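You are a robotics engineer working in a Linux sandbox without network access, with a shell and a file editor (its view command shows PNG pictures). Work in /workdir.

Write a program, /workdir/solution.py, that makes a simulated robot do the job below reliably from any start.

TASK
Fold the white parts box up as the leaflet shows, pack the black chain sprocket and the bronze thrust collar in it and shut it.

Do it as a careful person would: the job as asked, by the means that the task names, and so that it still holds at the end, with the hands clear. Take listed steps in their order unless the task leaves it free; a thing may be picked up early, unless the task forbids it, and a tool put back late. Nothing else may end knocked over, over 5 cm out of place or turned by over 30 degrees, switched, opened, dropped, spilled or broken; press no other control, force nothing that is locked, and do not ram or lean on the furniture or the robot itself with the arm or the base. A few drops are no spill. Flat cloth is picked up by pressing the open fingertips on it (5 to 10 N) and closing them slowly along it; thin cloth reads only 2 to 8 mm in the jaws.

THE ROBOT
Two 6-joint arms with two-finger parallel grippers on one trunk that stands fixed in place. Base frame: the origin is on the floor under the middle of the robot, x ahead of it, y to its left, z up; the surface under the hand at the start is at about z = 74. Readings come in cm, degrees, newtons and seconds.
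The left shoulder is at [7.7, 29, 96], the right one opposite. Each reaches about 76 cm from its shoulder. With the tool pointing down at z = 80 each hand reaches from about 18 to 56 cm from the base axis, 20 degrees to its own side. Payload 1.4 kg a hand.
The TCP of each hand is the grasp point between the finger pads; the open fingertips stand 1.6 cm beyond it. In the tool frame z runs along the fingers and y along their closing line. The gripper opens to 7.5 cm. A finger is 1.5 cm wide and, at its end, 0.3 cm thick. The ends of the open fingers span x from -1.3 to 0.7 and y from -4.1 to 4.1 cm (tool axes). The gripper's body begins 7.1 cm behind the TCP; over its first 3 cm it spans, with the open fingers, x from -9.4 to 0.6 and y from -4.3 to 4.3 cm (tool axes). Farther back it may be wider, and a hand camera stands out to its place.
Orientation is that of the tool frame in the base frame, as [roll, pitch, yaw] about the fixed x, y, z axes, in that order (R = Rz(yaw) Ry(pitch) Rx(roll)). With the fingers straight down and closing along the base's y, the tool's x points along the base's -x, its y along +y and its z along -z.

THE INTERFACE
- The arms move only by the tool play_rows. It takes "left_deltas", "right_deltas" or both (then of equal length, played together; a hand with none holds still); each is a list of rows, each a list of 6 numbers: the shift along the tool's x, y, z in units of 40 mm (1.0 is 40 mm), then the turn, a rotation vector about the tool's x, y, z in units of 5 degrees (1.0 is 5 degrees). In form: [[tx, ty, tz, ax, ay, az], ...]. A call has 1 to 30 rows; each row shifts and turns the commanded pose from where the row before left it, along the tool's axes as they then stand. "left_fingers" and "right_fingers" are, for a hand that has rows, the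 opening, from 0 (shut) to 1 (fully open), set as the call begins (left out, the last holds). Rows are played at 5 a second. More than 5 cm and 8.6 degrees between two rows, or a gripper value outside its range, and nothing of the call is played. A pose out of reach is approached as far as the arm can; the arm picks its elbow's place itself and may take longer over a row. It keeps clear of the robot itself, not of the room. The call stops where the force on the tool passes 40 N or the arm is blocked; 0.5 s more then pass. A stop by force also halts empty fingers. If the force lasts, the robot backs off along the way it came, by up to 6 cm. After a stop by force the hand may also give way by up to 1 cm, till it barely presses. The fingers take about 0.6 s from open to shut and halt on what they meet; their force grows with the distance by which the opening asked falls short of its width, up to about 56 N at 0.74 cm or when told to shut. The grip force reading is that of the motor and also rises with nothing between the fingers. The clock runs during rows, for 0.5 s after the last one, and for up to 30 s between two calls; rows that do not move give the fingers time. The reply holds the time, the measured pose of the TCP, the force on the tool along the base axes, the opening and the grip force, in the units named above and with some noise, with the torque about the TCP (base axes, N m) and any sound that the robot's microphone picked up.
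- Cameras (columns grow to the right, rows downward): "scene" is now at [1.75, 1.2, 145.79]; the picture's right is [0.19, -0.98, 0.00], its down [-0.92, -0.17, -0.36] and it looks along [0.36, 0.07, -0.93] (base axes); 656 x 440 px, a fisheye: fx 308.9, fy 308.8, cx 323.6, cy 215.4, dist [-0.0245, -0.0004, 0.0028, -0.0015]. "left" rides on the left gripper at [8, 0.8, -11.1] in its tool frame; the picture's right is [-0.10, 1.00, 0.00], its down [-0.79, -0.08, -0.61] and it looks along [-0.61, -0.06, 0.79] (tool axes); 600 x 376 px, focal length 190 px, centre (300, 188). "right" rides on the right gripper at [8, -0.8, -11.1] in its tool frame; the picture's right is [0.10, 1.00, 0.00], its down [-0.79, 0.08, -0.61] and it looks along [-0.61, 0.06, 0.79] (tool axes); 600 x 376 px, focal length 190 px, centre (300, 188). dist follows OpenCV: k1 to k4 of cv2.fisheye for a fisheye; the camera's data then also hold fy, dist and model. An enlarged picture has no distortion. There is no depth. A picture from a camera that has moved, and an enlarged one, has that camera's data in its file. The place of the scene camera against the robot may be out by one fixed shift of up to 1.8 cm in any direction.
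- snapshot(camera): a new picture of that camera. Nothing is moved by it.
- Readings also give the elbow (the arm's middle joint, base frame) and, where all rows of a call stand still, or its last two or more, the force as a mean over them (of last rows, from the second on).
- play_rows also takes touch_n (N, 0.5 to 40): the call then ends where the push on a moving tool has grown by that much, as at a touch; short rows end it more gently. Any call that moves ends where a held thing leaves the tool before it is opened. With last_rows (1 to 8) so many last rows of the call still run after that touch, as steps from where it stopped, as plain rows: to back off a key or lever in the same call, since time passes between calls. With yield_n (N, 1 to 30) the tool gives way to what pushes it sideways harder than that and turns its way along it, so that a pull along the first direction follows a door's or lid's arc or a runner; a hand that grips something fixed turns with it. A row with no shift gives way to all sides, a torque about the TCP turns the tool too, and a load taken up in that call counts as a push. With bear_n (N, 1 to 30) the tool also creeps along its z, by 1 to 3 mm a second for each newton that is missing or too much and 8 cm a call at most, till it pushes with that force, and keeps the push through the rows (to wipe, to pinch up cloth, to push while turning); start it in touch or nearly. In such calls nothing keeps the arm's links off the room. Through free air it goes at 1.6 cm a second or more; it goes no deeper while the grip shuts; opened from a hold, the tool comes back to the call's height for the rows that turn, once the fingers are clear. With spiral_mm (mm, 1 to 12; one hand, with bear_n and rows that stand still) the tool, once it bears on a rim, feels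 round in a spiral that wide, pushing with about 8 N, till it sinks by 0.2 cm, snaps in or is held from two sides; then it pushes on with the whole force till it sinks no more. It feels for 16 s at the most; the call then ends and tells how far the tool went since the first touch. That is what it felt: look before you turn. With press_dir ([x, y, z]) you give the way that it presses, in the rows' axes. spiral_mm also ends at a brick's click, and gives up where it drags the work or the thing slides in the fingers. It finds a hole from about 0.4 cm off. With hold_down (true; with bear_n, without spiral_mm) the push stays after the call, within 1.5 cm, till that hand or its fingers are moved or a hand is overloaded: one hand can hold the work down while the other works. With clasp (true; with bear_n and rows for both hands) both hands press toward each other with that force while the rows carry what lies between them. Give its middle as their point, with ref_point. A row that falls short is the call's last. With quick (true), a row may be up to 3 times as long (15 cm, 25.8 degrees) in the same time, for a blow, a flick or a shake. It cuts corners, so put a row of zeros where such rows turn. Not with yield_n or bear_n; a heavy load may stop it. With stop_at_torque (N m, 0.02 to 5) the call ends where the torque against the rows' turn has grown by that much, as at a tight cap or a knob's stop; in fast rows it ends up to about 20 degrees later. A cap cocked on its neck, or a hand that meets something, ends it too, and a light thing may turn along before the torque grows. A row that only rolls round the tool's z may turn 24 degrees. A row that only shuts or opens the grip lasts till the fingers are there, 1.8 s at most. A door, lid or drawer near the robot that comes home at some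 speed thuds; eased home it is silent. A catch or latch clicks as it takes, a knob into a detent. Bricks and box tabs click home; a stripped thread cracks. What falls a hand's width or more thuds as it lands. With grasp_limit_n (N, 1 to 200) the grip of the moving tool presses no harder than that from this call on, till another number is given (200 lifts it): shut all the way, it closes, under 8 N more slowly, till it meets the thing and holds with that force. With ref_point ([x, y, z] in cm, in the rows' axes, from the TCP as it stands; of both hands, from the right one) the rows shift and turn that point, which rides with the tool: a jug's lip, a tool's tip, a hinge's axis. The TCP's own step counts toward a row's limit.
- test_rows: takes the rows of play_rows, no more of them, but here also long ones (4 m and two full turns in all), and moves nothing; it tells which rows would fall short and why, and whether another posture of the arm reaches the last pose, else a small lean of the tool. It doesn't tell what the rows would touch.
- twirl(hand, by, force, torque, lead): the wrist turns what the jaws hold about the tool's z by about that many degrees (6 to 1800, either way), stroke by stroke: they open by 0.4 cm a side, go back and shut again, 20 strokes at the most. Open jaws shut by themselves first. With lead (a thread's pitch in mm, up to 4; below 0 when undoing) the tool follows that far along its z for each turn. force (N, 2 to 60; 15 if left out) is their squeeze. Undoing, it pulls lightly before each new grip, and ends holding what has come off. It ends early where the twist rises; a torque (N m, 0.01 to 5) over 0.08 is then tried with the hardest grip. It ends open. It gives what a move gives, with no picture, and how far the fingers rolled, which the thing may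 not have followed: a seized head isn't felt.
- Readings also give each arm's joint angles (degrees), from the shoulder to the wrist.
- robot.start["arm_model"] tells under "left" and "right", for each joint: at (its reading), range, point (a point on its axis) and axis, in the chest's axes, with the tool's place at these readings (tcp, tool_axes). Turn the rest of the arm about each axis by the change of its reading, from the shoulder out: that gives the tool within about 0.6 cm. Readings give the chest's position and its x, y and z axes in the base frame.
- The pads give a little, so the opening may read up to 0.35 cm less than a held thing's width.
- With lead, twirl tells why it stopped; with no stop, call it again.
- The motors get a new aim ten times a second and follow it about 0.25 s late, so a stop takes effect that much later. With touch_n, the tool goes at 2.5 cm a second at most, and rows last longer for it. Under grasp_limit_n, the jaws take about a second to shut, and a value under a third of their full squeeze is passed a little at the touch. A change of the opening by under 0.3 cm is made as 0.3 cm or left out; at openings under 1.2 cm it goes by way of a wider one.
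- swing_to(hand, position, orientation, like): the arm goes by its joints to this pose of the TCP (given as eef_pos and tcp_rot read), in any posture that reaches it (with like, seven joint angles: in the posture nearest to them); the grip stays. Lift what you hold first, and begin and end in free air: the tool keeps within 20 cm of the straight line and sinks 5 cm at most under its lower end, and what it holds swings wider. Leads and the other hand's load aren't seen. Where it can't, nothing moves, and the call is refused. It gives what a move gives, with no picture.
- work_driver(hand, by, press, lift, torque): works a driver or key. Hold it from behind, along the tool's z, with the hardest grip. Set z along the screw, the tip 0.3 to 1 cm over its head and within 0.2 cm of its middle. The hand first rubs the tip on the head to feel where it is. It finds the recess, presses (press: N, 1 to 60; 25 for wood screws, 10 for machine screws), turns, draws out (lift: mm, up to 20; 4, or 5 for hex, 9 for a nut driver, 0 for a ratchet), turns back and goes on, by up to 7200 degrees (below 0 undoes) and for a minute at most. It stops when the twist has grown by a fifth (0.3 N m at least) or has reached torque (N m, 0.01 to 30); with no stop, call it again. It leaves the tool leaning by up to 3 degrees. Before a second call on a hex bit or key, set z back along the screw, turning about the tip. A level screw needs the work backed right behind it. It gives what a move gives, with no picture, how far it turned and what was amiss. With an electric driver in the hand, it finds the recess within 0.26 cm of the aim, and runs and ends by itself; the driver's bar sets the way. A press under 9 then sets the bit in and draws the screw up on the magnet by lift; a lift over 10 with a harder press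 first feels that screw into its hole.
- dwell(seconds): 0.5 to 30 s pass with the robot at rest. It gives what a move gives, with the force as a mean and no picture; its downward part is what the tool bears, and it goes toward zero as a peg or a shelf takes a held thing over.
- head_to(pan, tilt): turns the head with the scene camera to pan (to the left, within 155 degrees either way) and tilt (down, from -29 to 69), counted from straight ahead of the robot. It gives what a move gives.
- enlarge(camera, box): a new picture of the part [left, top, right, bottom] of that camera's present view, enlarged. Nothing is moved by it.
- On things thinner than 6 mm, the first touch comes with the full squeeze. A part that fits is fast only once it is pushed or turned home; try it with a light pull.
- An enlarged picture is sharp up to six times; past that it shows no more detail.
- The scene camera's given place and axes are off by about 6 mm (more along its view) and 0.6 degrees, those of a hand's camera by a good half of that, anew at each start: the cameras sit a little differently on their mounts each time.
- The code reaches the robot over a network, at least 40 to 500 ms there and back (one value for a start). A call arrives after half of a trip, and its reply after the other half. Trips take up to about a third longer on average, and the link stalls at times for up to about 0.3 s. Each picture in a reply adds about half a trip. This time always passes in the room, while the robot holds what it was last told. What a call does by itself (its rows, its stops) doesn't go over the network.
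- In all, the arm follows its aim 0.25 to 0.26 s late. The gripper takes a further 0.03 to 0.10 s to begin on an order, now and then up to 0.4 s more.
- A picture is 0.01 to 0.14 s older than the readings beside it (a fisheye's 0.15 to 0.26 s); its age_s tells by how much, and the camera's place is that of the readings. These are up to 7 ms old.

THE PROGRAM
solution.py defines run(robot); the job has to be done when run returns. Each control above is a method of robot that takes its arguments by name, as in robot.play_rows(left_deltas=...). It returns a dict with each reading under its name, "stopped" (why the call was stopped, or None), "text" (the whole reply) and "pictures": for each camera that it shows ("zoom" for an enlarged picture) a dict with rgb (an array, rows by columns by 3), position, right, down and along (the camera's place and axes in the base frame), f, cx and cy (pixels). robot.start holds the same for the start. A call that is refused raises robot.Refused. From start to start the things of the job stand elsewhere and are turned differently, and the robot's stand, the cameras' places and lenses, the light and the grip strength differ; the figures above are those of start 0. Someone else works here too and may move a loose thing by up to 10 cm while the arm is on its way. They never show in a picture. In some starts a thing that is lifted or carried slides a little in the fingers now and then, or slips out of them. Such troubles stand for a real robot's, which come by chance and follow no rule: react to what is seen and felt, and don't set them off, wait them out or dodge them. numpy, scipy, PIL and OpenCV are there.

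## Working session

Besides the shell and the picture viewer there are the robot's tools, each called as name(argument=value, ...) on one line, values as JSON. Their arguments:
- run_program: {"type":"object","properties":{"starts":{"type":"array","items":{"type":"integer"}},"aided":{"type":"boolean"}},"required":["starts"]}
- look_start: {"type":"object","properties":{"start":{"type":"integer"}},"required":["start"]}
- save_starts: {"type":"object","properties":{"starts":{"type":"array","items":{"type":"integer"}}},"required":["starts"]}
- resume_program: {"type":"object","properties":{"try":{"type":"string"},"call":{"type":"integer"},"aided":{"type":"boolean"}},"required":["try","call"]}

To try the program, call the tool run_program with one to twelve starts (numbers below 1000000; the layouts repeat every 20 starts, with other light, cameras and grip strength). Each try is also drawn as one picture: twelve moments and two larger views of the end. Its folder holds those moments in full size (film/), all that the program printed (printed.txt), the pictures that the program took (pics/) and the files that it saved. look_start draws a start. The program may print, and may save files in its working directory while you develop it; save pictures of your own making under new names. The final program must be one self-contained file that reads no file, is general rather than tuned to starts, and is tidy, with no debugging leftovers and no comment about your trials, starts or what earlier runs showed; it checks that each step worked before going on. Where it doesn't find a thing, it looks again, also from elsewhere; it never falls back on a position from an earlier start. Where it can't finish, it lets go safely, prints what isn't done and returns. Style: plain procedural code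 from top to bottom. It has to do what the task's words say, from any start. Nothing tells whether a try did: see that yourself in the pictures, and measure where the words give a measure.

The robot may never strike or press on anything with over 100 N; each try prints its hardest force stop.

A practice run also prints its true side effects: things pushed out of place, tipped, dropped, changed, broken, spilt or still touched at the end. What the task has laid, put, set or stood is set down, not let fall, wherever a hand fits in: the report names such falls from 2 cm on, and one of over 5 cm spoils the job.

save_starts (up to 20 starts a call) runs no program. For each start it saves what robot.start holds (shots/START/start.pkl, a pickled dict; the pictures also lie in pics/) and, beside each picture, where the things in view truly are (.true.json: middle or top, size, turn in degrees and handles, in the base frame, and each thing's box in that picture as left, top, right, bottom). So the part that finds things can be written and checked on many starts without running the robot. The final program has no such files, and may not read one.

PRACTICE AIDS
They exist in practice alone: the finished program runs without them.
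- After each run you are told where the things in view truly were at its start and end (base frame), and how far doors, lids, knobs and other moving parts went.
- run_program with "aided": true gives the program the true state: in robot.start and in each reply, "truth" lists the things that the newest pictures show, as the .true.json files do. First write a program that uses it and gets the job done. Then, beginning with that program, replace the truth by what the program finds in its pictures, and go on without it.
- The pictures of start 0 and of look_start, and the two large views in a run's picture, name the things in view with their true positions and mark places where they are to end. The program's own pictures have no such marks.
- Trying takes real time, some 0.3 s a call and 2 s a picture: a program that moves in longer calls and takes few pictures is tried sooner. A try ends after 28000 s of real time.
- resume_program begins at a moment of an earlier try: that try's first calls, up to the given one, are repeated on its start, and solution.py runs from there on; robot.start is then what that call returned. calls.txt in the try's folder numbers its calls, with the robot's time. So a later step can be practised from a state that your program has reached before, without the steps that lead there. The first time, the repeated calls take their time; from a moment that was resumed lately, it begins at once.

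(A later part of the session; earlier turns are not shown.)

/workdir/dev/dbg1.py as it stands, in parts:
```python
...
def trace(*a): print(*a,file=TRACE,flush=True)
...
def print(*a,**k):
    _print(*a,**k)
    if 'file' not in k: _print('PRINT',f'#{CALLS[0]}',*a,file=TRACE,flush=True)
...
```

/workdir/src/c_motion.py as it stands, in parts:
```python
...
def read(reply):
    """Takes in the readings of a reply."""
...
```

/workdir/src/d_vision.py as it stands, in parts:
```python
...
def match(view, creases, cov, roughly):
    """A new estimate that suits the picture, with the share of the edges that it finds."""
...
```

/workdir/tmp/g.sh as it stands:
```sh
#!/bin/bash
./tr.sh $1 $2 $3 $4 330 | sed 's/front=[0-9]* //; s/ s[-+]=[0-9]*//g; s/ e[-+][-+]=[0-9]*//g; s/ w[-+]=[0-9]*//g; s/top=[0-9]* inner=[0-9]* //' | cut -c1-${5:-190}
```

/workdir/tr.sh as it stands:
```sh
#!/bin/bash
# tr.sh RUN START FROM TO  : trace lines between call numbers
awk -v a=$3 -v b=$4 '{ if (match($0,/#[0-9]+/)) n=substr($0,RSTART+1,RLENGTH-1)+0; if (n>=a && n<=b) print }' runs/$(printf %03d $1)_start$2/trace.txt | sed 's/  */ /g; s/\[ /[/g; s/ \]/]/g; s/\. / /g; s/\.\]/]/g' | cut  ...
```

```bash
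cd /workdir && cat dry.py; cat tmp/all.sh; cat tmp/run_all.py; cat tmp/run_from.py; cat b.sh; cat dev/dbg0*
```

```text
# offline dry run: usage dry.py START [steps-expression]; ideal robot, no vision
import sys,json,pickle,glob,time,traceback
src=''.join(open(f).read() for f in sorted(glob.glob('src/[a-y]_*.py'))); exec(compile(src,'SRC','exec'))
np.set_printoptions(precision=1,suppress=True,linewidth=200)
n=int(sys.argv[1]); st=pickle.load(open(f'shots/{n}/start.pkl','rb')); T={}
for c in ['scene','left','right']:
    for t in json.load(open(f'shots/{n}/pics/000_{c}.true.json'))['things']: T[t['name']]=t
LAY=[(39,14.9,6),(43.1,10.2,0),(40.1,18.2,12),(38.8,12.5,9),(31.2,20.8,-15),(38.7,28.8,0),(39.1,4.6,0),(43.4,20.4,14),(30,4,19),(32.4,17.6,30),(40.4,20.8,7),(28.4,18.3,-17),(40.9,16.2,-27),(39.6,19.6,-4),(32.9,12.2,-37),(31.9,14.1,25),(41.6,17.3,23),(30.7,15.1,-17),(28.8,29.9,-160),(33.8,5.4,-4)]
S.arms={h:make_arm(st,h) for h in HANDS}; read(dict(st,stopped=None)); x,y,a=LAY[n]; start_estimate(x,y,np.radians(a)); S.safe_height=8; S.next_steps=[]
try: R=json.load(open('tmp/room.json'))[str(n)]
except Exception: R=dict(edge=min(25,x-8),foot=[{0:65,8:48,6:51}.get(n,57),25],yaw=-90,parts=[T[k]['centre'][:2] for k in ('black chain sprocket','bronze thrust collar') if k in T])
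S.table_edge=R['edge']; S.table_end=R['end']; S.leaflet=SimpleNamespace(foot=np.array([*R['foot'],TABLE]),axes=spin(2,np.radians(R['yaw']+90))@spin(1,np.radians(15))@spin(2,-np.pi/2),half_width=22)
S.parts=[np.array(p) for p in R['parts']]
CLOCK=[0,0]; LAST=[None]
def panel_gap(c,r):
    turns,shifts=panel_frames(S.x)[:2]; out={}
    for k,nm in enumerate(NAMES):
        if abs(turns[k][2,2])>.99 and shifts[k][2]<TABLE+.5 and turns[k][2,2]>0: continue
        p=(c-shifts[k])@turns[k]; o=np.array(PANELS[nm][3]); s=np.roll(o,-1,0)-o; w=s[:,::-1]*[1,-1]/norm(s)[:,None]
        b=np.maximum((p[...,:2]@w.T-(o*w).sum(1)).max(-1),0); out[nm]=(np.hypot(b,p[...,2])-r-.15).min()
    return out
def play(arm,aims,opening=None,force=None,at=TIP,**o):
    if opening is not None: arm.opening=max(opening,.2)
    S.heard='click'
    if opening==0 and o.get('grasp_limit_n')==12: arm.opening=6.7
    Q=np.array(aims); Qt=Q+sag(arm,Q); c,r=balls(arm,Qt,arm.opening); c2,r2=balls(other(arm),other(arm).aim,other(arm).opening)
    w=[(norm(c[:,:,None]-c2)-r[:,None]-r2).min(),(room_gap(c)-r).min(),slack(arm,Q).min(),(c[:,2:,2]-r[2:]).min()-TABLE]
    f=sys._getframe(1)
    while f.f_code.co_name in('move','glide','<listcomp>','pin','touch_down','travel','rise','park'): f=f.f_back
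    mine=f.f_locals.get('way',f.f_locals.get('work')); nm=getattr(mine,'name',None)
    skip=[k for k in NAMES if nm in lineage(k) or k in lineage(nm)[:3]*(nm in('inner','lid','flap','back'))] if nm and mine.arm is arm else []
    hit={k:round(float(g),1) for k,g in panel_gap(c,r).items() if g<0 and k not in skip and f.f_code.co_name not in('drag','carry')}
    hit={k:g for k,g in hit.items() if not (f.f_code.co_name=='roll_front' and k[0]=='ear' and k[2]<0)}
    if w[0]<4.5 or w[1]<.7 or w[2]<1 or w[3]<0 or hit: print('  TIGHT',f.f_code.co_name,f.f_lineno-f.f_code.co_firstlineno,arm.hand[0],'arms/room/joint/table',np.round(w,1),hit)
    arm.aim=arm.sent=arm.q=Q[-1]; CLOCK[0]+=0.2*len(Q)+0.8*(1+(len(Q)-1)//30); CLOCK[1]+=1; return True
def look(arm): CLOCK[0]+=.6; S.doubt={}
S.doubt={}; S.way=None
def picture(c): return None
def find_discs(v,xs,ys): return [np.array([xs.mean(),ys.mean()])]
def see(*a,**k): return True
def parts_inside(arm): return [np.array([-2.9,0,0])]*(2-len(S.parts))
def fit_fingertips(v): pass
def convey(arm,poses,**o): arm.opening=2.8; move(arm,poses,**o)
def wrap(name):
    f=globals()[name]
    def g(*a,**k):
        t=time.time(); r=f(*a,**k)
        if name in('drag','carry'): print(' ',name,a[0].arm.hand[0],'to',S.x[:2],np.degrees(S.x[2]).round())
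        elif name=='station': LAST[0]=r; CLOCK[0]+=time.time()-t
        else: print(f'{CLOCK[0]:.0f}s {CLOCK[1]}',name,getattr(a[0][0],'name','') if a else '',LAST[0] and LAST[0].arm.hand[0],f'cpu {time.time()-t:.1f}')
        return r
    globals()[name]=g
for k in 'drag carry station fold_flap fold_ear roll_front pack shut_lid'.split():
    if k in globals(): wrap(k)
_prise=prise
def prise(work,most):
    a=angle(work.name); _prise(work,most)
    S.x[SLOT[work.name]]=np.radians(18 if work.name=='inner' else 24 if a<5 else 62 if most<120 else 72)
def why(ways,box):
    box=np.array([[box[0],box[1],np.radians(box[2])]]); turn,shift=spin(2,box[0,2]),np.r_[box[0,:2],TABLE]
    for way in sorted(ways,key=lambda w:-margins(w,box)[0])[:4]:
        out=[]; B=[]
        for arm,poses,op in way.poses:
            p,R=map(np.array,zip(*poses)); q=aims_for(arm,p@turn.T+shift,turn@R); sl=slack(arm,q); k=sl.argmin(); room=np.degrees(np.minimum(q[k]-arm.limits[:,0],arm.limits[:,1]-q[k]))
            c,r=balls(arm,q,op); B.append(c); out.append(f'{arm.hand[0]} slack {sl.min():.0f}@{k} J{room.argmin()+1 if room.min()<=sl.min()+.01 else "str"} room {(room_gap(c)-r).min():.1f}')
        if len(B)==2: g=(norm(B[0][:,:,None]-B[1][:,None])-r[:,None]-r).min((1,2)); out.append(f'gap {g}')
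        print('   ',*out)
def survey(ways):
    boxes=np.stack(np.meshgrid(np.arange(26,47,1.5),np.arange(-12,36,3.),np.radians(np.arange(-48,49,8))),-1).reshape(-1,3); P,S.parts=S.parts,[]; boxes=boxes[blank_margins(boxes)>.7]; S.parts=P
    m=np.max([margins(w,boxes) for w in ways],0); o=m.argmax(); print('  n>1',(m>1).sum(),'of',len(m),'best',boxes[o,:2],np.degrees(boxes[o,2]).round(),m[o].round(1)); return boxes,m
def zoom(*a): pass
checkpoint=zoom
for arm in S.arms.values(): arm.aim=arm.sent=arm.q=parked(arm,0); arm.adrift=False; arm.force=np.zeros(3)
for arm in S.arms.values(): calibrate(arm)
put_aside(); print('parts',[np.round(p).tolist() for p in R['parts']],[p.round().tolist() for p in S.parts],round(CLOCK[0]))
exec(sys.argv[2] if len(sys.argv)>2 else open('tmp/steps.py').read())
#!/bin/bash
cd /workdir; seq ${1:-0} ${2:-19} | xargs -P2 -I{} sh -c 'python3 dry.py {} > tmp/dry_{}.txt 2>&1'
for n in $(seq ${1:-0} ${2:-19}); do echo "$n: drags $(grep -c ' drag ' tmp/dry_$n.txt) carries $(grep -c ' carry ' tmp/dry_$n.txt) | $(tail -1 tmp/dry_$n.txt)"; grep TIGHT tmp/dry_$n.txt | grep -v "hold_blank 3\|roll_front" | sort | uniq | head -4; done
def run(robot):
    global RETRY, SCENE_TAGS
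    RETRY=True; SCENE_TAGS=(3,7,8,11,13)
    finish(lambda:(begin(robot),do_steps(0,99)))
def run(robot):
    def body():
        restore(robot,pick(robot)); do_steps(FIRST)
    finish(body)
#!/bin/bash
# dev build: all parts + debugging aids + stdin
cd /workdir; cat src/[a-y]_*.py dev/dbg0.py dev/dbg1.py - > solution.py
import pickle, time, json
np.set_printoptions(precision=2, suppress=True, linewidth=200)
def overlay(view,x,good=None,k=2):
    e=edges_in_view(view,x); im=cv2.resize(view.rgb[:,:,::-1],None,fx=k,fy=k,interpolation=cv2.INTER_CUBIC)
    for i in np.where(e.seen)[0]:
        cv2.circle(im,tuple(((e.pixels[i]+0.5)*k*4-2).round().astype(int).tolist()),5,(0,200,0) if good is None or good[i] else (0,0,255),-1,shift=2)
    return im
```

```bash
cd /workdir && ./tr.sh 49 1 88 150 120 | grep -E "look|prise:(7|10|12|13|15)|pin:3" | sed 's/inner=[0-9]* //' | head -48; echo; ./tr.sh 49 11 283 325 150 | grep -E "look|==|PRINT" | sed 's/inner=[0-9]* //'
```

```text
#89 pin:3 l [9.9 0 -0] d [-0.7 0.3 -0.2] F [-3 -0 25] op 7.45 g 0 B[38.8, 20.5, 74.2],-2,0
#90 prise:7 l [9.7 0 -0] d [0.5 0.2 -0.2] F [2 -1 17] op 5.77 g 9 B[38.9, 20.5, 74.1],-2,0
#91 prise:10 l [10.1 0 0.5] d [-0.3 0.3 -0.4] F [7 -1 19] op 5.74 g 8 s+=8 B[38.9, 20.5, 74.1],-2,0
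#92 prise:12 l [9.1 0 2.1] d [-2.2 0.4 -1.9] F [-1 2 24] op 2.00 g 0 B[38.6, 20.7, 74.1],-1,0
#93 prise:13 l [9.1 0 2.1] d [-2.3 0.5 -1.9] F [-4 1 19] op 0.00 g 2 B[38.7, 20.7, 74.1],-1,0
#95 prise:15 l [10.8 0 5.3] d [0.3 -0.1 0.3] F [-5 0 1] op 7.50 g 0 B[38.7, 20.7, 74.2],-2,0
 look 14 #98 l ok=True 133/0.98 dpose [-0.9 1.1] 1.9 {'s+': -2.8} 1.4s B[38.7, 20.7, 74.2],-2,0
#100 pin:3 l [9.9 0 -0] d [-0.4 0.1 -0.1] F [-3 -1 25] op 7.45 g 0 B[38.7, 20.7, 74.2],-2,0
#101 prise:7 l [9.7 0 -0] d [0.6 0.2 -0.1] F [5 -1 18] op 5.83 g 12 B[38.8, 20.7, 74.1],-1,0
#102 prise:10 l [10.1 0 0.5] d [-0.3 0.1 -0.3] F [5 -1 18] op 5.80 g 10 s+=8 B[38.7, 20.7, 74.1],-1,0
#103 prise:12 l [9.1 0 2.1] d [-1.8 0.4 -1.7] F [-2 1 24] op 2.64 g 0 B[38.5, 20.8, 74.1],-1,0
#104 prise:13 l [9.1 0 2.1] d [-2.2 0.5 -1.9] F [-1 2 16] op 0.00 g 41 B[38.6, 20.8, 74.1],-1,0
#106 prise:15 l [10.7 0 5.3] d [0.3 0.4 0.2] F [-5 -0 0] op 7.50 g 0 B[38.6, 20.9, 74.2],-1,0
 look 15 #109 l ok=True 129/0.99 dpose [-0.9 1.1] 1.5 {'s+': -2.0} 1.5s B[38.6, 20.9, 74.2],-1,0
#111 pin:3 l [9.9 0 -0] d [-0.4 0.2 -0.1] F [-4 -0 26] op 7.45 g 0 B[38.6, 20.9, 74.2],-1,0
#112 prise:7 l [9.7 0 -0] d [0.5 0.2 -0.1] F [3 0 18] op 6.04 g 9 B[38.7, 20.8, 74.1],-1,0
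#113 prise:10 l [10.1 0 0.5] d [-0.3 0.2 -0.3] F [6 -0 19] op 6.01 g 7 s+=8 B[38.7, 20.8, 74.1],-1,0
#114 prise:12 l [9.1 0 2.1] d [-2.6 0.5 -2.2] F [-3 2 23] op 0.00 g 0 B[38.6, 20.9, 74.1],0,0
#115 prise:13 l [9.1 0 2.1] d [-2.1 0.4 -1.8] F [-3 1 19] op 0.01 g 0 B[38.6, 21.0, 74.1],0,0
#117 prise:15 l [10.7 0 5.3] d [0.2 0.1 0] F [-6 -1 0] op 7.50 g 0 B[38.6, 21.0, 74.2],0,0
 look 16 #120 l ok=True 129/0.99 dpose [-0.9 1.2] 1.1 {'s+': -2.3} 1.2s B[38.6, 21.0, 74.2],0,0
#122 pin:3 l [9.9 0 -0] d [-0.6 0.4 -0.2] F [-2 -1 25] op 7.45 g 0 B[38.6, 21.0, 74.2],0,0
#123 prise:7 l [9.7 0 -0] d [0.6 0.3 -0.1] F [3 -1 17] op 5.86 g 11 B[38.6, 21.0, 74.1],0,0
#124 prise:10 l [10.1 0 0.5] d [-0.2 0.3 -0.3] F [6 1 20] op 5.81 g 10 s+=8 B[38.6, 20.9, 74.1],0,0
#125 prise:12 l [9.1 0 2.1] d [-1.9 0.6 -1.8] F [-1 1 23] op 2.23 g 0 B[38.4, 21.0, 74.1],0,0
#126 prise:13 l [9.1 0 2.1] d [-2.1 0.6 -1.9] F [-4 1 19] op 0.00 g 41 B[38.5, 21.1, 74.1],0,0
#128 prise:15 l [10.7 0 5.3] d [0.2 0.3 -0] F [-5 0 0] op 7.50 g 0 B[38.5, 21.1, 74.2],0,0
 look 17 #131 l ok=True 127/1.00 dpose [-0.9 1.2] 1.7 {'s+': -2.4} 1.4s B[38.5, 21.1, 74.2],0,0
#133 pin:3 l [9.9 0 -0] d [-0.6 0.5 -0.2] F [-3 -1 26] op 7.45 g 0 B[38.5, 21.1, 74.2],0,0
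#134 prise:7 l [9.7 0 -0] d [0.6 0.4 -0.2] F [4 -1 19] op 5.71 g 10 B[38.6, 21.1, 74.1],0,0
#135 prise:10 l [10.1 0 0.5] d [-0.1 0.6 -0.3] F [7 -1 19] op 5.68 g 8 s+=8 B[38.6, 21.1, 74.1],0,0
#136 prise:12 l [9.1 0 2.1] d [-0.9 0.4 -0.8] F [1 -0 1] op 1.94 g 0 s+=6 B[38.1, 21.2, 74.2],0,0
#137 prise:13 l [9.1 0 2.1] d [-2.3 0.7 -1.9] F [-4 4 22] op 0.00 g 29 s+=6 B[37.9, 21.3, 74.2],0,0
#139 prise:15 l [10.7 0 5.3] d [-0.4 -0.1 -0.7] F [-5 -0 1] op 7.50 g 0 s+=6 B[38.0, 21.2, 74.2],0,0
 look 18 #143 l ok=True 121/0.99 dpose [-0.8 1.1] 1.6 {} 1.5s s+=6 B[38.0, 21.2, 74.2],0,0
#145 pin:3 l [9.9 0 0] d [-0.8 0.1 -0.2] F [-2 -1 25] op 7.45 g 0 s+=6 B[38.0, 21.2, 74.2],0,0
#146 prise:7 l [9.6 0 0.1] d [0.1 0 -0.2] F [4 -1 19] op 6.19 g 10 s+=6 B[38.0, 21.2, 74.1],0,0
#147 prise:10 l [10 0 0.5] d [-0.4 0.1 -0.3] F [6 -1 19] op 6.16 g 8 s+=14 B[38.0, 21.2, 74.1],0,0
#148 prise:12 l [9 0 2.1] d [-2.2 0.5 -1.6] F [-4 3 27] op 3.08 g 0 s+=7 B[37.3, 21.4, 74.1],1,0
#149 prise:13 l [9 0 2.1] d [-2.6 0.5 -1.9] F [-7 2 22] op 0.00 g 31 s+=7 B[37.5, 21.4, 74.1],1,0

 look 37 #283 l ok=True 96/0.91 dpose [-1.2 0.6] 1.4 {} 0.2s s-=78 e--=86 s+=81 B[36.3, 5.5, 74.2],-2,0
 look 38 #287 r ok=True 167/0.93 dpose [0.4 1.7] 3.3 {} 0.4s s-=78 e--=86 s+=81 B[36.3, 5.5, 74.2],-2,0
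 look 39 #290 l ok=True 62/0.89 dpose [-1 0.6] 1.4 {} 0.3s s-=78 e--=86 s+=81 B[36.3, 5.5, 74.2],-2,0
== 687 #294 carry [35 6 0] s-=78 e--=86 s+=81 B[36.2, 5.5, 74.2],-2,0
 look 40 #296 l ok=True 85/0.91 dpose [-1.1 0.6] 1.9 {} 0.2s s-=78 e--=86 s+=81 B[36.2, 5.5, 74.2],-2,0
 look 41 #299 r ok=True 148/0.95 dpose [0.5 1.6] 3.4 {} 0.4s s-=78 e--=86 s+=81 B[36.2, 5.5, 74.2],-2,0
 look 42 #302 l ok=True 56/0.86 dpose [-0.8 0.7] 1.9 {} 0.4s s-=78 e--=86 s+=81 B[36.2, 5.5, 74.2],-2,0
== 714 #306 carry [35 6 0] s-=78 e--=86 s+=81 B[36.2, 5.4, 74.2],-1,0
 look 43 #308 l ok=True 85/0.91 dpose [-1 0.7] 2.0 {} 0.2s s-=78 e--=86 s+=81 B[36.2, 5.4, 74.2],-1,0
 look 44 #311 r ok=True 150/0.94 dpose [0.4 1.7] 3.6 {} 0.5s s-=78 e--=86 s+=81 B[36.2, 5.4, 74.2],-1,0
PRINT #311 the box doesn't stay within reach; trying again
== 731 #314 let_go s-=78 e--=86 s+=81 B[36.2, 5.4, 74.2],-1,0
 look 45 #316 s ok=True 262/0.93 dpose [-0.9 0.8] 2.1 {} 0.3s s-=78 e--=86 s+=81 B[36.2, 5.4, 74.2],-1,0
 look 46 #320 r ok=True 155/0.93 dpose [0.3 1.7] 3.7 {} 0.7s s-=78 e--=86 s+=81 B[36.2, 5.4, 74.2],-1,0
 look 47 #323 l ok=True 61/0.92 dpose [-0.7 0.9] 2.3 {} 0.6s s-=78 e--=86 s+=81 B[36.2, 5.4, 74.2],-1,0
```

```bash
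cd /workdir && cat > tmp/prstat.py <<'E'
import re,glob,sys
rows=[]
def nums(s): return [float(x) for x in re.findall(r'-?\d+\.?\d*',s)]
for f in sorted(sum([glob.glob(f'runs/{r}_start*/trace.txt') for r in sys.argv[1:]],[])):
    L=open(f).read().split('\n'); cur={}
    for l in L:
        m=re.match(r'#(\d+) (\w+:\d+) (\w) \[(.*?)\] d \[(.*?)\] F \[(.*?)\] op (\S+) g (\S+)(.*)',l)
        if m:
            n,tag,h,a,d,F,op,g,st=m.groups()
            if tag=='pin:3': cur={}
            cur[tag]=dict(n=int(n),h=h,a=nums(a),d=nums(d),F=nums(F),op=float(op),g=float(g),st=dict((k,int(v)) for k,v in re.findall(r'(\S+)=(-?\d+)',st)),stop='STOP' in st)
        m=re.match(r'== \d+ #\d+ prise (\S+) (\w) \d+(.*)',l)
        if m and 'prise:7' in cur:
            nm=m.group(1); k=1 if nm in('inner','flap') else 0; sg=-1 if nm in('inner','s-','w-') else 1
            cre={'inner':13.84,'flap':27.49,'s':7.65,'w':7.22}[nm if k else nm[0]]
            P=lambda t:sg*(cur[t]['a'][k]+cur[t]['d'][k])-cre
            res=dict(re.findall(r'(\S+)=(-?\d+)',m.group(3))).get(nm,0)
            A=lambda t:cur[t]['st'].get(nm,0)
            p,c,e,z=cur['pin:3'],cur['prise:7'],cur['prise:10'],cur['prise:12']
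            rows.append((A('pin:3'),f"{f[5:-10]:12} {nm:5} {p['h']} from {A('pin:3'):2} F {p['F'][2]:3.0f} z {p['a'][2]+p['d'][2]:4.1f} | in {P('pin:3')-p['op']/2:4.1f}>{P('prise:7')-c['op']/2:4.1f}>{P('prise:10')-e['op']/2:4.1f} out {P('pin:3')+p['op']/2:4.1f}>{P('prise:7')+c['op']/2:4.1f} op {c['op']:.1f}>{e['op']:.1f}>{z['op']:.1f} ang {A('prise:7')} {A('prise:10')} {A('prise:12')} => {res}"))
for a,r in rows:
    if a<4: print(r)
print()
for a,r in sorted(rows):
    if a>=4: print(r)
E
python3 tmp/prstat.py 049 058 | sed 's/_start/:/; s/  */ /g'
```

```text
049:0 inner l from 0 F 28 z 0.3 | in -1.4>-0.2>-0.0 out 6.1> 5.7 op 5.9>5.7>5.1 ang 0 4 44 => 22
049:0 s+ l from 0 F 28 z 0.2 | in -1.5>-0.2>-0.5 out 5.8> 5.7 op 5.8>5.8>2.8 ang 0 8 13 => 10
049:0 s- l from 0 F 35 z 0.3 | in -1.2>-0.5>-0.5 out 6.3> 6.2 op 6.6>6.0>5.1 ang 0 7 44 => 18
049:1 inner l from 0 F 25 z 0.1 | in -1.7>-0.4>-0.3 out 5.8> 5.5 op 5.9>5.9>5.3 ang 0 3 39 => 19
049:1 s+ l from 0 F 25 z -0.2 | in -2.2>-0.3>-0.7 out 5.3> 5.4 op 5.8>5.7>2.0 ang 0 8 0 => 0
049:1 s+ l from 0 F 25 z -0.1 | in -1.9>-0.3>-0.8 out 5.6> 5.6 op 5.8>5.8>2.6 ang 0 8 0 => 0
049:1 s+ l from 0 F 26 z -0.1 | in -1.9>-0.5>-0.9 out 5.6> 5.6 op 6.0>6.0>0.0 ang 0 8 0 => 0
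049:1 s+ l from 0 F 25 z -0.2 | in -2.1>-0.3>-0.7 out 5.4> 5.6 op 5.9>5.8>2.2 ang 0 8 0 => 0
049:1 s+ l from 0 F 26 z -0.2 | in -2.1>-0.2>-0.5 out 5.4> 5.5 op 5.7>5.7>1.9 ang 0 8 6 => 6
049:1 s- l from 0 F 30 z 0.3 | in -1.2>-0.3>-0.1 out 6.3> 5.8 op 6.1>5.9>5.1 ang 0 6 45 => 22
049:11 inner l from 0 F 25 z 0.1 | in -1.5>-0.1> 0.1 out 6.0> 5.7 op 5.8>5.6>5.2 ang 0 5 40 => 21
049:11 s+ l from 0 F 25 z -0.2 | in -2.1>-0.6>-0.7 out 5.4> 5.2 op 5.8>5.8>0.0 ang 0 8 0 => 0
049:11 s+ l from 0 F 26 z -0.1 | in -1.9>-0.3>-0.5 out 5.6> 5.4 op 5.7>5.6>2.2 ang 0 8 0 => 0
049:11 s+ l from 0 F 26 z 0.0 | in -1.9> 0.0>-0.1 out 5.6> 5.3 op 5.3>5.2>5.1 ang 0 8 42 => 16
049:11 s- l from 0 F 30 z 0.2 | in -0.5> 0.4> 0.5 out 7.0> 6.3 op 5.9>5.3>5.1 ang 0 6 45 => 22
049:12 inner l from 0 F 27 z 0.2 | in -1.6>-0.8>-0.7 out 5.9> 5.6 op 6.4>6.3>5.2 ang 0 3 40 => 19
049:12 s+ l from 0 F 26 z 0.0 | in -2.0>-0.2>-0.5 out 5.5> 5.6 op 5.8>5.8>0.0 ang 0 8 0 => 0
049:12 s+ l from 0 F 26 z 0.0 | in -2.0> 0.0>-0.3 out 5.5> 5.6 op 5.6>5.5>0.0 ang 0 8 0 => 0
049:12 s+ l from 0 F 26 z -0.0 | in -1.9> 0.2>-0.2 out 5.6> 5.7 op 5.5>5.4>2.1 ang 0 8 0 => 0
049:12 s+ l from 0 F 26 z -0.0 | in -1.6> 0.5> 0.1 out 5.9> 5.8 op 5.2>5.2>5.1 ang 0 7 43 => 16
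049:12 s- l from 0 F 31 z 0.2 | in -0.7>-0.4>-0.5 out 6.8> 6.3 op 6.8>6.0>3.4 ang 0 7 10 => 10
049:14 inner l from 0 F 30 z 0.3 | in -1.3>-0.6>-0.5 out 6.2> 6.1 op 6.6>5.9>5.5 ang 0 3 37 => 19
049:14 s+ l from 0 F 28 z 0.1 | in -1.5>-0.2>-0.4 out 6.0> 5.7 op 5.9>5.9>5.1 ang 0 8 46 => 22
049:14 s- l from 0 F 34 z 0.3 | in -1.1>-0.2>-0.2 out 6.4> 6.1 op 6.4>5.9>5.0 ang 0 7 45 => 21
049:18 inner l from 0 F 31 z 0.3 | in -1.5>-0.9>-0.9 out 6.0> 5.8 op 6.7>6.6>5.7 ang 0 4 40 => 19
049:18 s- l from 0 F 28 z 0.2 | in -1.2>-0.0>-0.2 out 6.3> 5.7 op 5.8>5.7>5.1 ang 0 8 46 => 22
049:3 inner l from 0 F 25 z 0.0 | in -1.4>-0.2>-0.2 out 6.1> 5.7 op 5.9>5.7>5.3 ang 0 4 38 => 18
049:3 s+ l from 0 F 25 z -0.2 | in -1.5>-0.0>-0.1 out 6.0> 5.9 op 5.9>5.4>2.5 ang 0 7 0 => 2
049:3 s+ l from 2 F 25 z -0.1 | in -1.4> 0.0>-0.1 out 6.1> 5.7 op 5.6>5.6>2.9 ang 2 9 8 => 8
049:3 s- l from 0 F 30 z 0.3 | in -1.2>-0.3> 0.0 out 6.3> 6.0 op 6.3>5.8>3.9 ang 0 7 12 => 12
049:4 inner l from 0 F 27 z 0.4 | in -1.6>-0.6>-0.6 out 5.9> 5.6 op 6.2>6.1>5.6 ang 0 3 34 => 18
049:4 s+ l from 0 F 28 z 0.2 | in -1.7>-0.2>-0.5 out 5.8> 5.7 op 5.9>5.8>5.0 ang 0 8 46 => 20
049:4 s- l from 0 F 32 z 0.2 | in -1.0>-0.2>-0.0 out 6.5> 5.9 op 6.1>5.7>5.1 ang 0 6 46 => 22
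049:5 inner l from 0 F 24 z -0.9 | in -2.0>-1.6>-1.4 out 5.5> 4.0 op 5.6>2.8>0.0 ang 0 0 0 => 0
049:5 inner l from 0 F 23 z -0.8 | in -2.3>-1.9>-1.6 out 5.2> 4.2 op 6.0>4.0>0.0 ang 0 0 0 => 0
049:5 inner l from 0 F 24 z -0.9 | in -2.3>-1.9>-1.3 out 5.2> 4.0 op 5.9>3.0>0.0 ang 0 0 0 => 0
049:5 inner l from 0 F 24 z -1.0 | in -2.3>-2.0>-1.6 out 5.2> 3.7 op 5.7>3.6>0.0 ang 0 0 0 => 0
049:5 inner l from 0 F 22 z -0.9 | in -2.2>-1.8>-1.7 out 5.3> 3.7 op 5.5>4.1>0.0 ang 0 0 0 => 0
049:5 inner l from 0 F 23 z -0.9 | in -2.2>-1.8>-1.8 out 5.3> 4.2 op 6.0>4.1>0.0 ang 0 0 0 => 0
049:5 inner l from 0 F 23 z -0.8 | in -2.3>-2.0>-1.8 out 5.2> 3.7 op 5.6>3.9>0.0 ang 0 0 0 => 0
049:5 inner l from 0 F 22 z -0.8 | in -2.2>-1.9>-1.7 out 5.3> 3.6 op 5.5>3.8>0.0 ang 0 0 0 => 0
049:5 inner l from 0 F 23 z -0.8 | in -2.3>-2.0>-1.8 out 5.2> 3.7 op 5.7>3.7>0.0 ang 0 0 0 => 0
049:5 inner l from 0 F 23 z -0.9 | in -2.2>-1.9>-1.7 out 5.3> 3.8 op 5.6>3.9>0.0 ang 0 0 0 => 0
049:5 inner l from 0 F 24 z -0.9 | in -2.2>-2.0>-1.8 out 5.3> 3.7 op 5.7>3.8>0.0 ang 0 0 0 => 0
049:5 inner l from 0 F 23 z -0.8 | in -2.2>-1.9>-1.5 out 5.3> 3.8 op 5.7>3.3>0.0 ang 0 0 0 => 0
049:5 inner l from 0 F 25 z -0.9 | in -2.0>-1.6>-1.5 out 5.5> 3.7 op 5.3>3.9>0.0 ang 0 0 0 => 0
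049:5 inner l from 0 F 25 z -0.8 | in -2.0>-1.6>-1.4 out 5.5> 3.9 op 5.5>3.8>0.0 ang 0 0 0 => 0
049:5 inner l from 0 F 26 z -0.9 | in -2.1>-1.7>-1.3 out 5.4> 4.2 op 5.9>3.5>0.0 ang 0 0 0 => 0
049:5 inner l from 0 F 24 z -0.9 | in -2.0>-1.7>-1.2 out 5.5> 4.0 op 5.7>2.9>0.0 ang 0 0 0 => 0
049:5 inner l from 0 F 26 z -0.9 | in -1.9>-1.5>-1.3 out 5.6> 4.4 op 6.0>3.3>0.0 ang 0 0 0 => 0
049:5 inner l from 0 F 24 z -0.9 | in -2.1>-1.7>-1.6 out 5.4> 4.0 op 5.7>5.5>2.0 ang 0 6 0 => 0
049:5 inner l from 0 F 25 z -0.9 | in -2.1>-1.7>-1.3 out 5.4> 4.4 op 6.0>5.3>1.7 ang 0 7 0 => 0
049:5 inner l from 0 F 26 z -0.9 | in -2.1>-1.7>-1.3 out 5.4> 4.2 op 6.0>3.0>0.0 ang 0 0 0 => 0
049:5 inner l from 0 F 26 z -0.9 | in -1.8>-1.4>-1.1 out 5.7> 4.6 op 6.0>2.5>0.0 ang 0 0 0 => 0
049:5 inner l from 0 F 27 z -0.9 | in -1.9>-1.5>-1.4 out 5.6> 4.4 op 5.9>3.6>0.0 ang 0 0 0 => 0
049:5 inner l from 0 F 27 z -1.0 | in -2.0>-1.6>-1.4 out 5.5> 4.1 op 5.6>3.2>0.0 ang 0 0 0 => 0
049:5 inner l from 0 F 28 z -1.0 | in -1.8>-1.3>-1.4 out 5.7> 4.1 op 5.4>3.5>0.0 ang 0 0 0 => 0
049:5 inner l from 0 F 24 z -0.9 | in -2.0>-1.5>-1.3 out 5.5> 4.5 op 6.0>3.4>0.0 ang 0 0 0 => 0
049:5 inner l from 0 F 25 z -0.9 | in -1.9>-1.5>-1.5 out 5.6> 4.5 op 6.0>4.1>0.0 ang 0 0 0 => 0
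049:5 inner l from 0 F 24 z -0.9 | in -1.9>-1.6>-1.4 out 5.6> 4.3 op 5.9>5.3>2.8 ang 0 6 0 => 0
049:5 inner l from 0 F 25 z -0.9 | in -2.1>-1.6>-1.5 out 5.4> 3.9 op 5.5>5.5>2.3 ang 0 6 0 => 0
049:5 inner l from 0 F 24 z -0.9 | in -2.2>-1.9>-1.6 out 5.3> 4.0 op 5.9>4.2>0.0 ang 0 0 0 => 0
049:5 inner l from 0 F 24 z -0.9 | in -2.3>-2.0>-1.7 out 5.2> 3.9 op 5.8>3.5>0.0 ang 0 0 0 => 0
049:5 inner l from 0 F 25 z -0.9 | in -2.3>-2.0>-1.8 out 5.2> 3.9 op 5.8>4.5>0.0 ang 0 0 0 => 0
049:5 inner l from 0 F 24 z -0.9 | in -2.5>-2.2>-2.1 out 5.0> 3.9 op 6.0>4.7>0.4 ang 0 0 0 => 0
049:5 inner l from 0 F 24 z -0.9 | in -2.6>-2.2>-2.1 out 4.9> 3.9 op 6.1>6.0>4.9 ang 0 5 42 => 20
049:5 s+ l from 0 F 24 z -1.0 | in -3.1>-2.6>-2.3 out 4.4> 2.5 op 5.1>1.2>0.0 ang 0 0 0 => 0
049:5 s+ l from 0 F 24 z -1.0 | in -2.9>-2.5>-2.1 out 4.6> 2.6 op 5.1>1.2>0.0 ang 0 0 0 => 0
049:5 s+ l from 0 F 24 z -1.0 | in -3.1>-2.6>-2.2 out 4.4> 3.1 op 5.7>1.7>0.0 ang 0 0 0 => 0
049:5 s+ l from 0 F 25 z -0.8 | in -2.9>-2.5>-2.2 out 4.6> 2.8 op 5.3>1.4>0.0 ang 0 0 0 => 0
049:5 s+ l from 0 F 24 z -0.8 | in -2.7>-2.4>-2.0 out 4.8> 2.9 op 5.4>1.4>0.0 ang 0 0 0 => 0
049:5 s+ l from 0 F 25 z -0.7 | in -3.1>-2.6>-2.3 out 4.4> 2.7 op 5.3>1.4>0.0 ang 0 0 0 => 0
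049:5 s+ l from 0 F 28 z -0.5 | in -2.6>-2.2>-1.7 out 4.9> 3.1 op 5.3>1.5>0.0 ang 0 0 0 => 0
049:5 s+ l from 0 F 28 z -0.4 | in -2.5>-2.2>-1.4 out 5.0> 3.1 op 5.3>0.0>0.0 ang 0 0 0 => 0
049:5 s+ l from 0 F 27 z -0.4 | in -2.4>-2.0>-1.5 out 5.1> 3.3 op 5.3>1.5>0.0 ang 0 0 0 => 0
049:5 s+ l from 0 F 28 z -0.3 | in -2.5>-2.2>-1.6 out 5.0> 3.1 op 5.3>0.8>0.0 ang 0 0 0 => 0
049:5 s+ l from 0 F 27 z -0.4 | in -2.4>-2.0>-1.2 out 5.1> 3.1 op 5.1>0.0>0.0 ang 0 0 0 => 0
049:5 s+ l from 0 F 25 z -0.3 | in -2.3>-2.0>-1.4 out 5.2> 3.3 op 5.3>1.2>0.0 ang 0 0 0 => 0
049:5 s+ l from 0 F 28 z -0.4 | in -2.1>-1.7>-1.3 out 5.4> 3.6 op 5.3>1.5>0.0 ang 0 0 0 => 0
049:5 s+ l from 0 F 27 z -0.4 | in -2.2>-1.8>-1.4 out 5.3> 3.5 op 5.3>1.5>0.0 ang 0 0 0 => 0
049:5 s+ l from 0 F 29 z -0.3 | in -2.2>-1.8>-1.3 out 5.3> 3.3 op 5.0>1.0>0.0 ang 0 0 0 => 0
049:5 s+ l from 0 F 27 z -0.5 | in -2.0>-1.6>-1.0 out 5.5> 3.7 op 5.2>0.8>0.0 ang 0 0 0 => 0
049:5 s+ l from 0 F 28 z -0.4 | in -2.1>-1.8>-1.2 out 5.4> 3.8 op 5.6>1.6>0.0 ang 0 0 0 => 0
049:5 s+ l from 0 F 28 z -0.4 | in -2.0>-1.7>-1.0 out 5.5> 4.0 op 5.8>1.5>0.0 ang 0 0 0 => 0
049:5 s+ l from 0 F 28 z -0.4 | in -1.7>-1.3>-0.8 out 5.8> 4.4 op 5.8>2.2>0.0 ang 0 0 0 => 0
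049:5 s+ l from 0 F 28 z -0.4 | in -1.7>-1.4>-0.7 out 5.8> 4.1 op 5.5>1.3>0.0 ang 0 0 0 => 0
049:5 s+ l from 0 F 28 z -0.3 | in -1.7>-1.2>-0.6 out 5.8> 4.5 op 5.8>1.5>0.0 ang 0 0 0 => 0
049:6 inner l from 0 F 27 z 0.4 | in -1.5>-0.3>-0.3 out 6.0> 5.7 op 6.0>6.0>5.3 ang 0 4 37 => 18
049:6 s+ l from 0 F 27 z 0.1 | in -1.7>-0.3>-0.5 out 5.8> 5.6 op 5.8>5.8>3.2 ang 0 8 8 => 8
049:6 s- l from 0 F 34 z 0.2 | in -0.7>-0.2>-0.1 out 6.8> 6.5 op 6.6>5.9>5.0 ang 0 7 45 => 22
049:8 inner r from 0 F 25 z -0.0 | in -1.5>-0.2> 0.0 out 6.0> 5.7 op 5.9>5.6>5.4 ang 0 4 37 => 19
049:8 s+ l from 0 F 26 z -0.2 | in -1.7>-0.3>-0.4 out 5.8> 5.6 op 5.9>5.9>5.1 ang 0 7 45 => 22
049:8 s- l from 0 F 30 z 0.4 | in -1.2>-0.1> 0.2 out 6.3> 5.8 op 5.9>5.7>5.1 ang 0 6 44 => 20
058:14 w+ l from 0 F 29 z -0.0 | in -2.8>-1.5>-1.7 out 4.6> 4.6 op 6.1>6.0>3.6 ang 0 10 9 => 9
058:14 w- l from 0 F 37 z 0.2 | in -1.0>-0.7>-0.9 out 6.4> 5.6 op 6.3>5.4>4.5 ang 0 8 48 => 19
058:14 flap l from 0 F 28 z 0.4 | in -1.9>-0.8>-0.7 out 5.5> 5.4 op 6.2>5.7>4.5 ang 0 6 47 => 22

049:1 s+ l from 6 F 25 z -0.2 | in -2.3>-1.0>-1.1 out 5.2> 5.1 op 6.2>6.2>3.1 ang 6 14 7 => 7
049:1 s+ l from 7 F 27 z -0.1 | in -2.0>-1.0>-1.3 out 5.5> 5.3 op 6.3>6.3>3.1 ang 7 15 9 => 9
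049:3 s+ l from 8 F 24 z -0.2 | in -1.8>-1.0>-1.0 out 5.7> 5.5 op 6.4>6.4>5.1 ang 8 15 48 => 23
049:6 s+ l from 8 F 27 z 0.0 | in -1.8>-1.2>-1.3 out 5.7> 5.3 op 6.5>6.5>5.3 ang 8 16 56 => 27
049:1 s+ l from 9 F 24 z -0.1 | in -2.1>-1.5>-1.7 out 5.4> 5.2 op 6.7>6.6>5.1 ang 9 17 48 => 24
058:14 w+ l from 9 F 26 z -0.1 | in -2.8>-2.5>-2.5 out 4.6> 4.5 op 7.0>6.8>4.5 ang 10 21 34 => 34
049:12 s- l from 10 F 27 z 0.3 | in -0.8>-0.8>-0.6 out 6.7> 5.5 op 6.3>6.0>5.0 ang 10 17 55 => 29
049:18 s+ l from 12 F 28 z 0.2 | in -1.3>-1.0>-1.0 out 6.2> 5.5 op 6.5>6.5>5.1 ang 12 18 57 => 28
049:3 s- l from 12 F 27 z 0.2 | in -1.2>-0.8>-0.9 out 6.3> 5.7 op 6.5>6.4>5.0 ang 13 18 58 => 29
049:11 s+ l from 16 F 23 z -0.2 | in -2.8>-2.7>-2.7 out 4.7> 4.6 op 7.3>7.0>4.9 ang 17 25 60 => 31
049:0 s- l from 18 F 31 z 0.3 | in -1.6>-1.6>-1.6 out 5.9> 5.2 op 6.8>6.7>5.3 ang 19 25 69 => 34
058:14 w- l from 19 F 34 z 0.1 | in -1.5>-1.7>-1.9 out 5.9> 4.5 op 6.2>6.2>4.6 ang 19 25 72 => 36
049:4 s+ l from 20 F 26 z 0.0 | in -2.5>-2.5>-2.7 out 5.0> 4.8 op 7.4>7.3>4.5 ang 21 28 95 => 72
049:8 s- l from 20 F 24 z 0.2 | in -1.5>-1.3>-1.2 out 6.0> 5.4 op 6.6>6.5>5.0 ang 20 25 68 => 35
049:0 s+ l from 21 F 27 z 0.1 | in -2.4>-2.1>-2.1 out 5.1> 4.8 op 7.0>6.7>4.4 ang 22 29 69 => 40
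049:14 s- l from 21 F 30 z 0.3 | in -1.6>-1.6>-1.6 out 5.9> 5.1 op 6.7>6.6>5.1 ang 21 28 74 => 36
049:1 s- l from 22 F 28 z 0.3 | in -1.7>-1.6>-1.5 out 5.8> 5.1 op 6.7>6.6>4.6 ang 23 28 80 => 43
049:11 s- l from 22 F 28 z 0.2 | in -0.9>-0.9>-0.9 out 6.6> 5.2 op 6.1>6.0>4.8 ang 22 26 67 => 36
049:14 s+ l from 22 F 28 z 0.1 | in -2.2>-2.0>-2.0 out 5.3> 5.1 op 7.2>6.9>5.1 ang 23 30 84 => 44
049:18 s- l from 22 F 27 z 0.0 | in -2.0>-1.7>-1.8 out 5.5> 5.2 op 6.8>6.8>4.7 ang 22 28 67 => 35
049:4 s- l from 22 F 31 z 0.2 | in -1.3>-1.2>-1.3 out 6.2> 5.1 op 6.4>6.3>4.7 ang 22 27 69 => 36
049:6 s- l from 22 F 30 z 0.1 | in -1.1>-1.0>-1.1 out 6.4> 5.3 op 6.4>6.3>4.9 ang 22 27 70 => 34
049:8 s+ l from 22 F 24 z -0.2 | in -2.2>-1.9>-1.6 out 5.3> 5.0 op 6.8>6.5>4.7 ang 23 29 68 => 36
058:14 flap l from 22 F 26 z 0.2 | in -2.5>-2.4>-2.3 out 4.9> 4.5 op 6.9>6.8>4.0 ang 22 30 103 => 60
049:3 s+ l from 23 F 24 z -0.2 | in -2.4>-2.3>-2.1 out 5.1> 4.8 op 7.0>6.4>4.6 ang 24 32 76 => 40
049:1 s+ l from 24 F 24 z -0.2 | in -2.7>-2.6>-2.7 out 4.8> 4.7 op 7.4>7.0>3.1 ang 26 34 110 => 73
049:11 s+ l from 26 F 26 z -0.2 | in -3.4>-3.3>-3.0 out 4.1> 4.0 op 7.3>6.4>2.1 ang 27 38 116 => 73
049:6 s+ l from 27 F 27 z 0.0 | in -2.7>-2.4>-2.4 out 4.8> 4.5 op 6.9>6.6>4.4 ang 28 35 97 => 73
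049:12 s+ l from 28 F 26 z -0.1 | in -3.0>-2.8>-2.5 out 4.3> 4.3 op 7.1>6.2>1.9 ang 30 44 123 => 73
049:18 s+ l from 28 F 29 z 0.2 | in -2.0>-1.8>-1.7 out 5.5> 4.1 op 5.9>3.3>0.2 ang 39 71 127 => 73
049:12 s- l from 29 F 28 z 0.3 | in -1.5>-1.6>-1.4 out 6.0> 4.9 op 6.4>6.2>4.3 ang 29 35 91 => 71
049:3 s- l from 29 F 26 z 0.2 | in -1.8>-1.7>-1.5 out 5.7> 4.4 op 6.2>3.7>0.2 ang 36 67 128 => 74
049:0 s- l from 34 F 30 z 0.4 | in -2.5>-2.5>-2.5 out 5.0> 4.2 op 6.7>3.9>1.2 ang 38 75 135 => 75
049:6 s- l from 34 F 30 z 0.1 | in -1.5>-1.6>-1.6 out 6.0> 3.9 op 5.5>3.0>0.9 ang 44 75 129 => 75
058:14 w+ l from 34 F 25 z -0.1 | in -3.7>-3.4>-3.5 out 3.7> 2.8 op 6.2>4.0>1.5 ang 52 83 155 => 92
049:18 s- l from 35 F 27 z 0.1 | in -2.5>-2.2>-2.2 out 5.0> 3.4 op 5.6>3.3>0.8 ang 50 78 132 => 75
049:8 s- l from 35 F 25 z 0.2 | in -2.0>-2.0>-1.8 out 5.5> 3.8 op 5.8>3.3>0.2 ang 45 75 129 => 75
049:11 s- l from 36 F 29 z 0.2 | in -1.4>-1.3>-1.3 out 6.1> 4.4 op 5.7>2.8>0.3 ang 39 74 127 => 74
049:14 s- l from 36 F 29 z 0.2 | in -2.4>-2.4>-2.3 out 5.1> 3.5 op 5.8>3.3>1.2 ang 49 78 134 => 75
049:4 s- l from 36 F 29 z 0.2 | in -1.8>-1.8>-1.8 out 5.7> 3.7 op 5.4>2.9>0.3 ang 46 76 128 => 73
049:8 s+ l from 36 F 25 z -0.2 | in -2.9>-2.6>-2.5 out 4.6> 2.9 op 5.6>2.7>1.5 ang 53 86 132 => 75
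058:14 w- l from 36 F 30 z 0.2 | in -2.4>-2.5>-2.5 out 5.1> 2.9 op 5.5>2.9>1.1 ang 50 85 146 => 83
049:3 s+ l from 40 F 24 z -0.1 | in -3.2>-3.0>-3.1 out 4.3> 2.7 op 5.7>3.0>1.5 ang 56 88 133 => 74
```

```bash
cd /workdir && cat ck.py; cat tmp/sub.py; grep -h CHECKPOINT runs/049_start{1,11,12}/trace.txt | grep "CHECKPOINT [12]" | cut -c1-60; ./tr.sh 49 1 83 97 150; sed -n 1,5p runs/049_start1/calls.txt | cut -c1-200
```

```text
# usage: ck.py RUN:START:tag ...  -> prints BLOBS (time -> blob) for embedding
import sys,glob,zlib,base64,pickle
out={}
for a in sys.argv[1:]:
    r,s,t=a.split(':'); f=glob.glob(f'runs/{int(r):03d}_*start{s}*/**/ck_{t}.pkl',recursive=True)
    f=[x for x in f if f'start{s}/' in x or f'start{s}_' in x][0]; b=open(f,'rb').read(); keep,call=pickle.loads(b)
    out[keep['time']]=base64.b64encode(zlib.compress(b)); print('call',call,f,file=sys.stderr)
print('BLOBS=%r'%out); print("def pick(robot): return BLOBS[min(BLOBS,key=lambda t:abs(t-robot.start['time_s']))]")
def sub(p,*pairs):
    s=open(p).read()
    for a,b in zip(pairs[::2],pairs[1::2]):
        assert s.count(a)==1,(p,a,s.count(a)); s=s.replace(a,b)
    open(p,'w').write(s)
def between(p,a,b,new):
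    s=open(p).read(); i=s.index(a); j=s.index(b,i) if b else len(s); open(p,'w').write(s[:i]+new+s[j:])
== 152 #85 CHECKPOINT 1 inner=19 B[38.8, 20.5, 74.2],-2,0
== 394 #197 CHECKPOINT 2 inner=19 s+=80 B[34.6, 22.0, 74.2],
== 184 #87 CHECKPOINT 1 inner=21 B[37.5, 17.7, 74.2],-14,0
== 385 #171 CHECKPOINT 2 inner=21 s+=81 B[29.4, 20.4, 74.2],
== 134 #76 CHECKPOINT 1 inner=19 B[41.2, 16.7, 74.2],-27,0
== 358 #193 CHECKPOINT 2 inner=19 s+=81 B[37.2, 28.1, 74.2],
#83 rise:5 l [-0 -16.9 8] d [0.4 -0.1 -0.1] F [0 1 -3] op 7.50 g 0 inner=19 B[38.8, 20.5, 74.2],-2,0
#84 travel:9 l [-0 -15.6 10.1] d [0.1 0 0.3] F [-5 5 -1] op 7.50 g 0 inner=19 B[38.8, 20.5, 74.2],-2,0
 look 12 #85 l ok=True 172/1.00 dpose [-0.7 1.1] 1.4 {} 1.5s inner=19 B[38.8, 20.5, 74.2],-2,0
== 152 #85 CHECKPOINT 1 inner=19 B[38.8, 20.5, 74.2],-2,0
#86 travel:9 l [9.4 0 10.1] d [0.1 0.2 -0.4] F [6 -1 -0] op 7.50 g 0 inner=19 B[38.8, 20.5, 74.2],-2,0
 look 13 #87 l ok=True 131/0.98 dpose [-0.7 1.2] 1.4 {} 0.3s inner=19 B[38.8, 20.5, 74.2],-2,0
#88 pin:2 l [9.9 0 1] d [-0 0.1 0.4] F [-1 -0 2] op 7.50 g 0 inner=19 B[38.8, 20.5, 74.2],-2,0
#89 pin:3 l [9.9 0 -0] d [-0.7 0.3 -0.2] F [-3 -0 25] op 7.45 g 0 inner=19 B[38.8, 20.5, 74.2],-2,0
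#90 prise:7 l [9.7 0 -0] d [0.5 0.2 -0.2] F [2 -1 17] op 5.77 g 9 inner=19 B[38.9, 20.5, 74.1],-2,0
#91 prise:10 l [10.1 0 0.5] d [-0.3 0.3 -0.4] F [7 -1 19] op 5.74 g 8 inner=19 s+=8 B[38.9, 20.5, 74.1],-2,0
#92 prise:12 l [9.1 0 2.1] d [-2.2 0.4 -1.9] F [-1 2 24] op 2.00 g 0 inner=19 B[38.6, 20.7, 74.1],-1,0
#93 prise:13 l [9.1 0 2.1] d [-2.3 0.5 -1.9] F [-4 1 19] op 0.00 g 2 inner=19 B[38.7, 20.7, 74.1],-1,0
#94 prise:14 l [10.2 0 2.5] d [0 0.5 0.2] F [-1 0 3] op 7.48 g 0 inner=19 B[38.7, 20.7, 74.1],-2,0
#95 prise:15 l [10.8 0 5.3] d [0.3 -0.1 0.3] F [-5 0 1] op 7.50 g 0 inner=19 B[38.7, 20.7, 74.2],-2,0
== 179 #95 prise s+ l 172 inner=19 B[38.7, 20.7, 74.2],-2,0
#96 rise:5 l [10.7 0 8] d [0.4 -0.1 -0.1] F [0 -1 -2] op 7.50 g 0 inner=19 B[38.7, 20.7, 74.2],-2,0
#97 travel:9 l [9.4 0 10.1] d [0.1 -0 0.2] F [-6 1 -0] op 7.50 g 0 inner=19 B[38.7, 20.7, 74.2],-2,0
1 1.1 s swing_to
2 2.2 s swing_to
3 3.6 s head_to
4 3.7 s snapshot
5 10.1 s head_to
```

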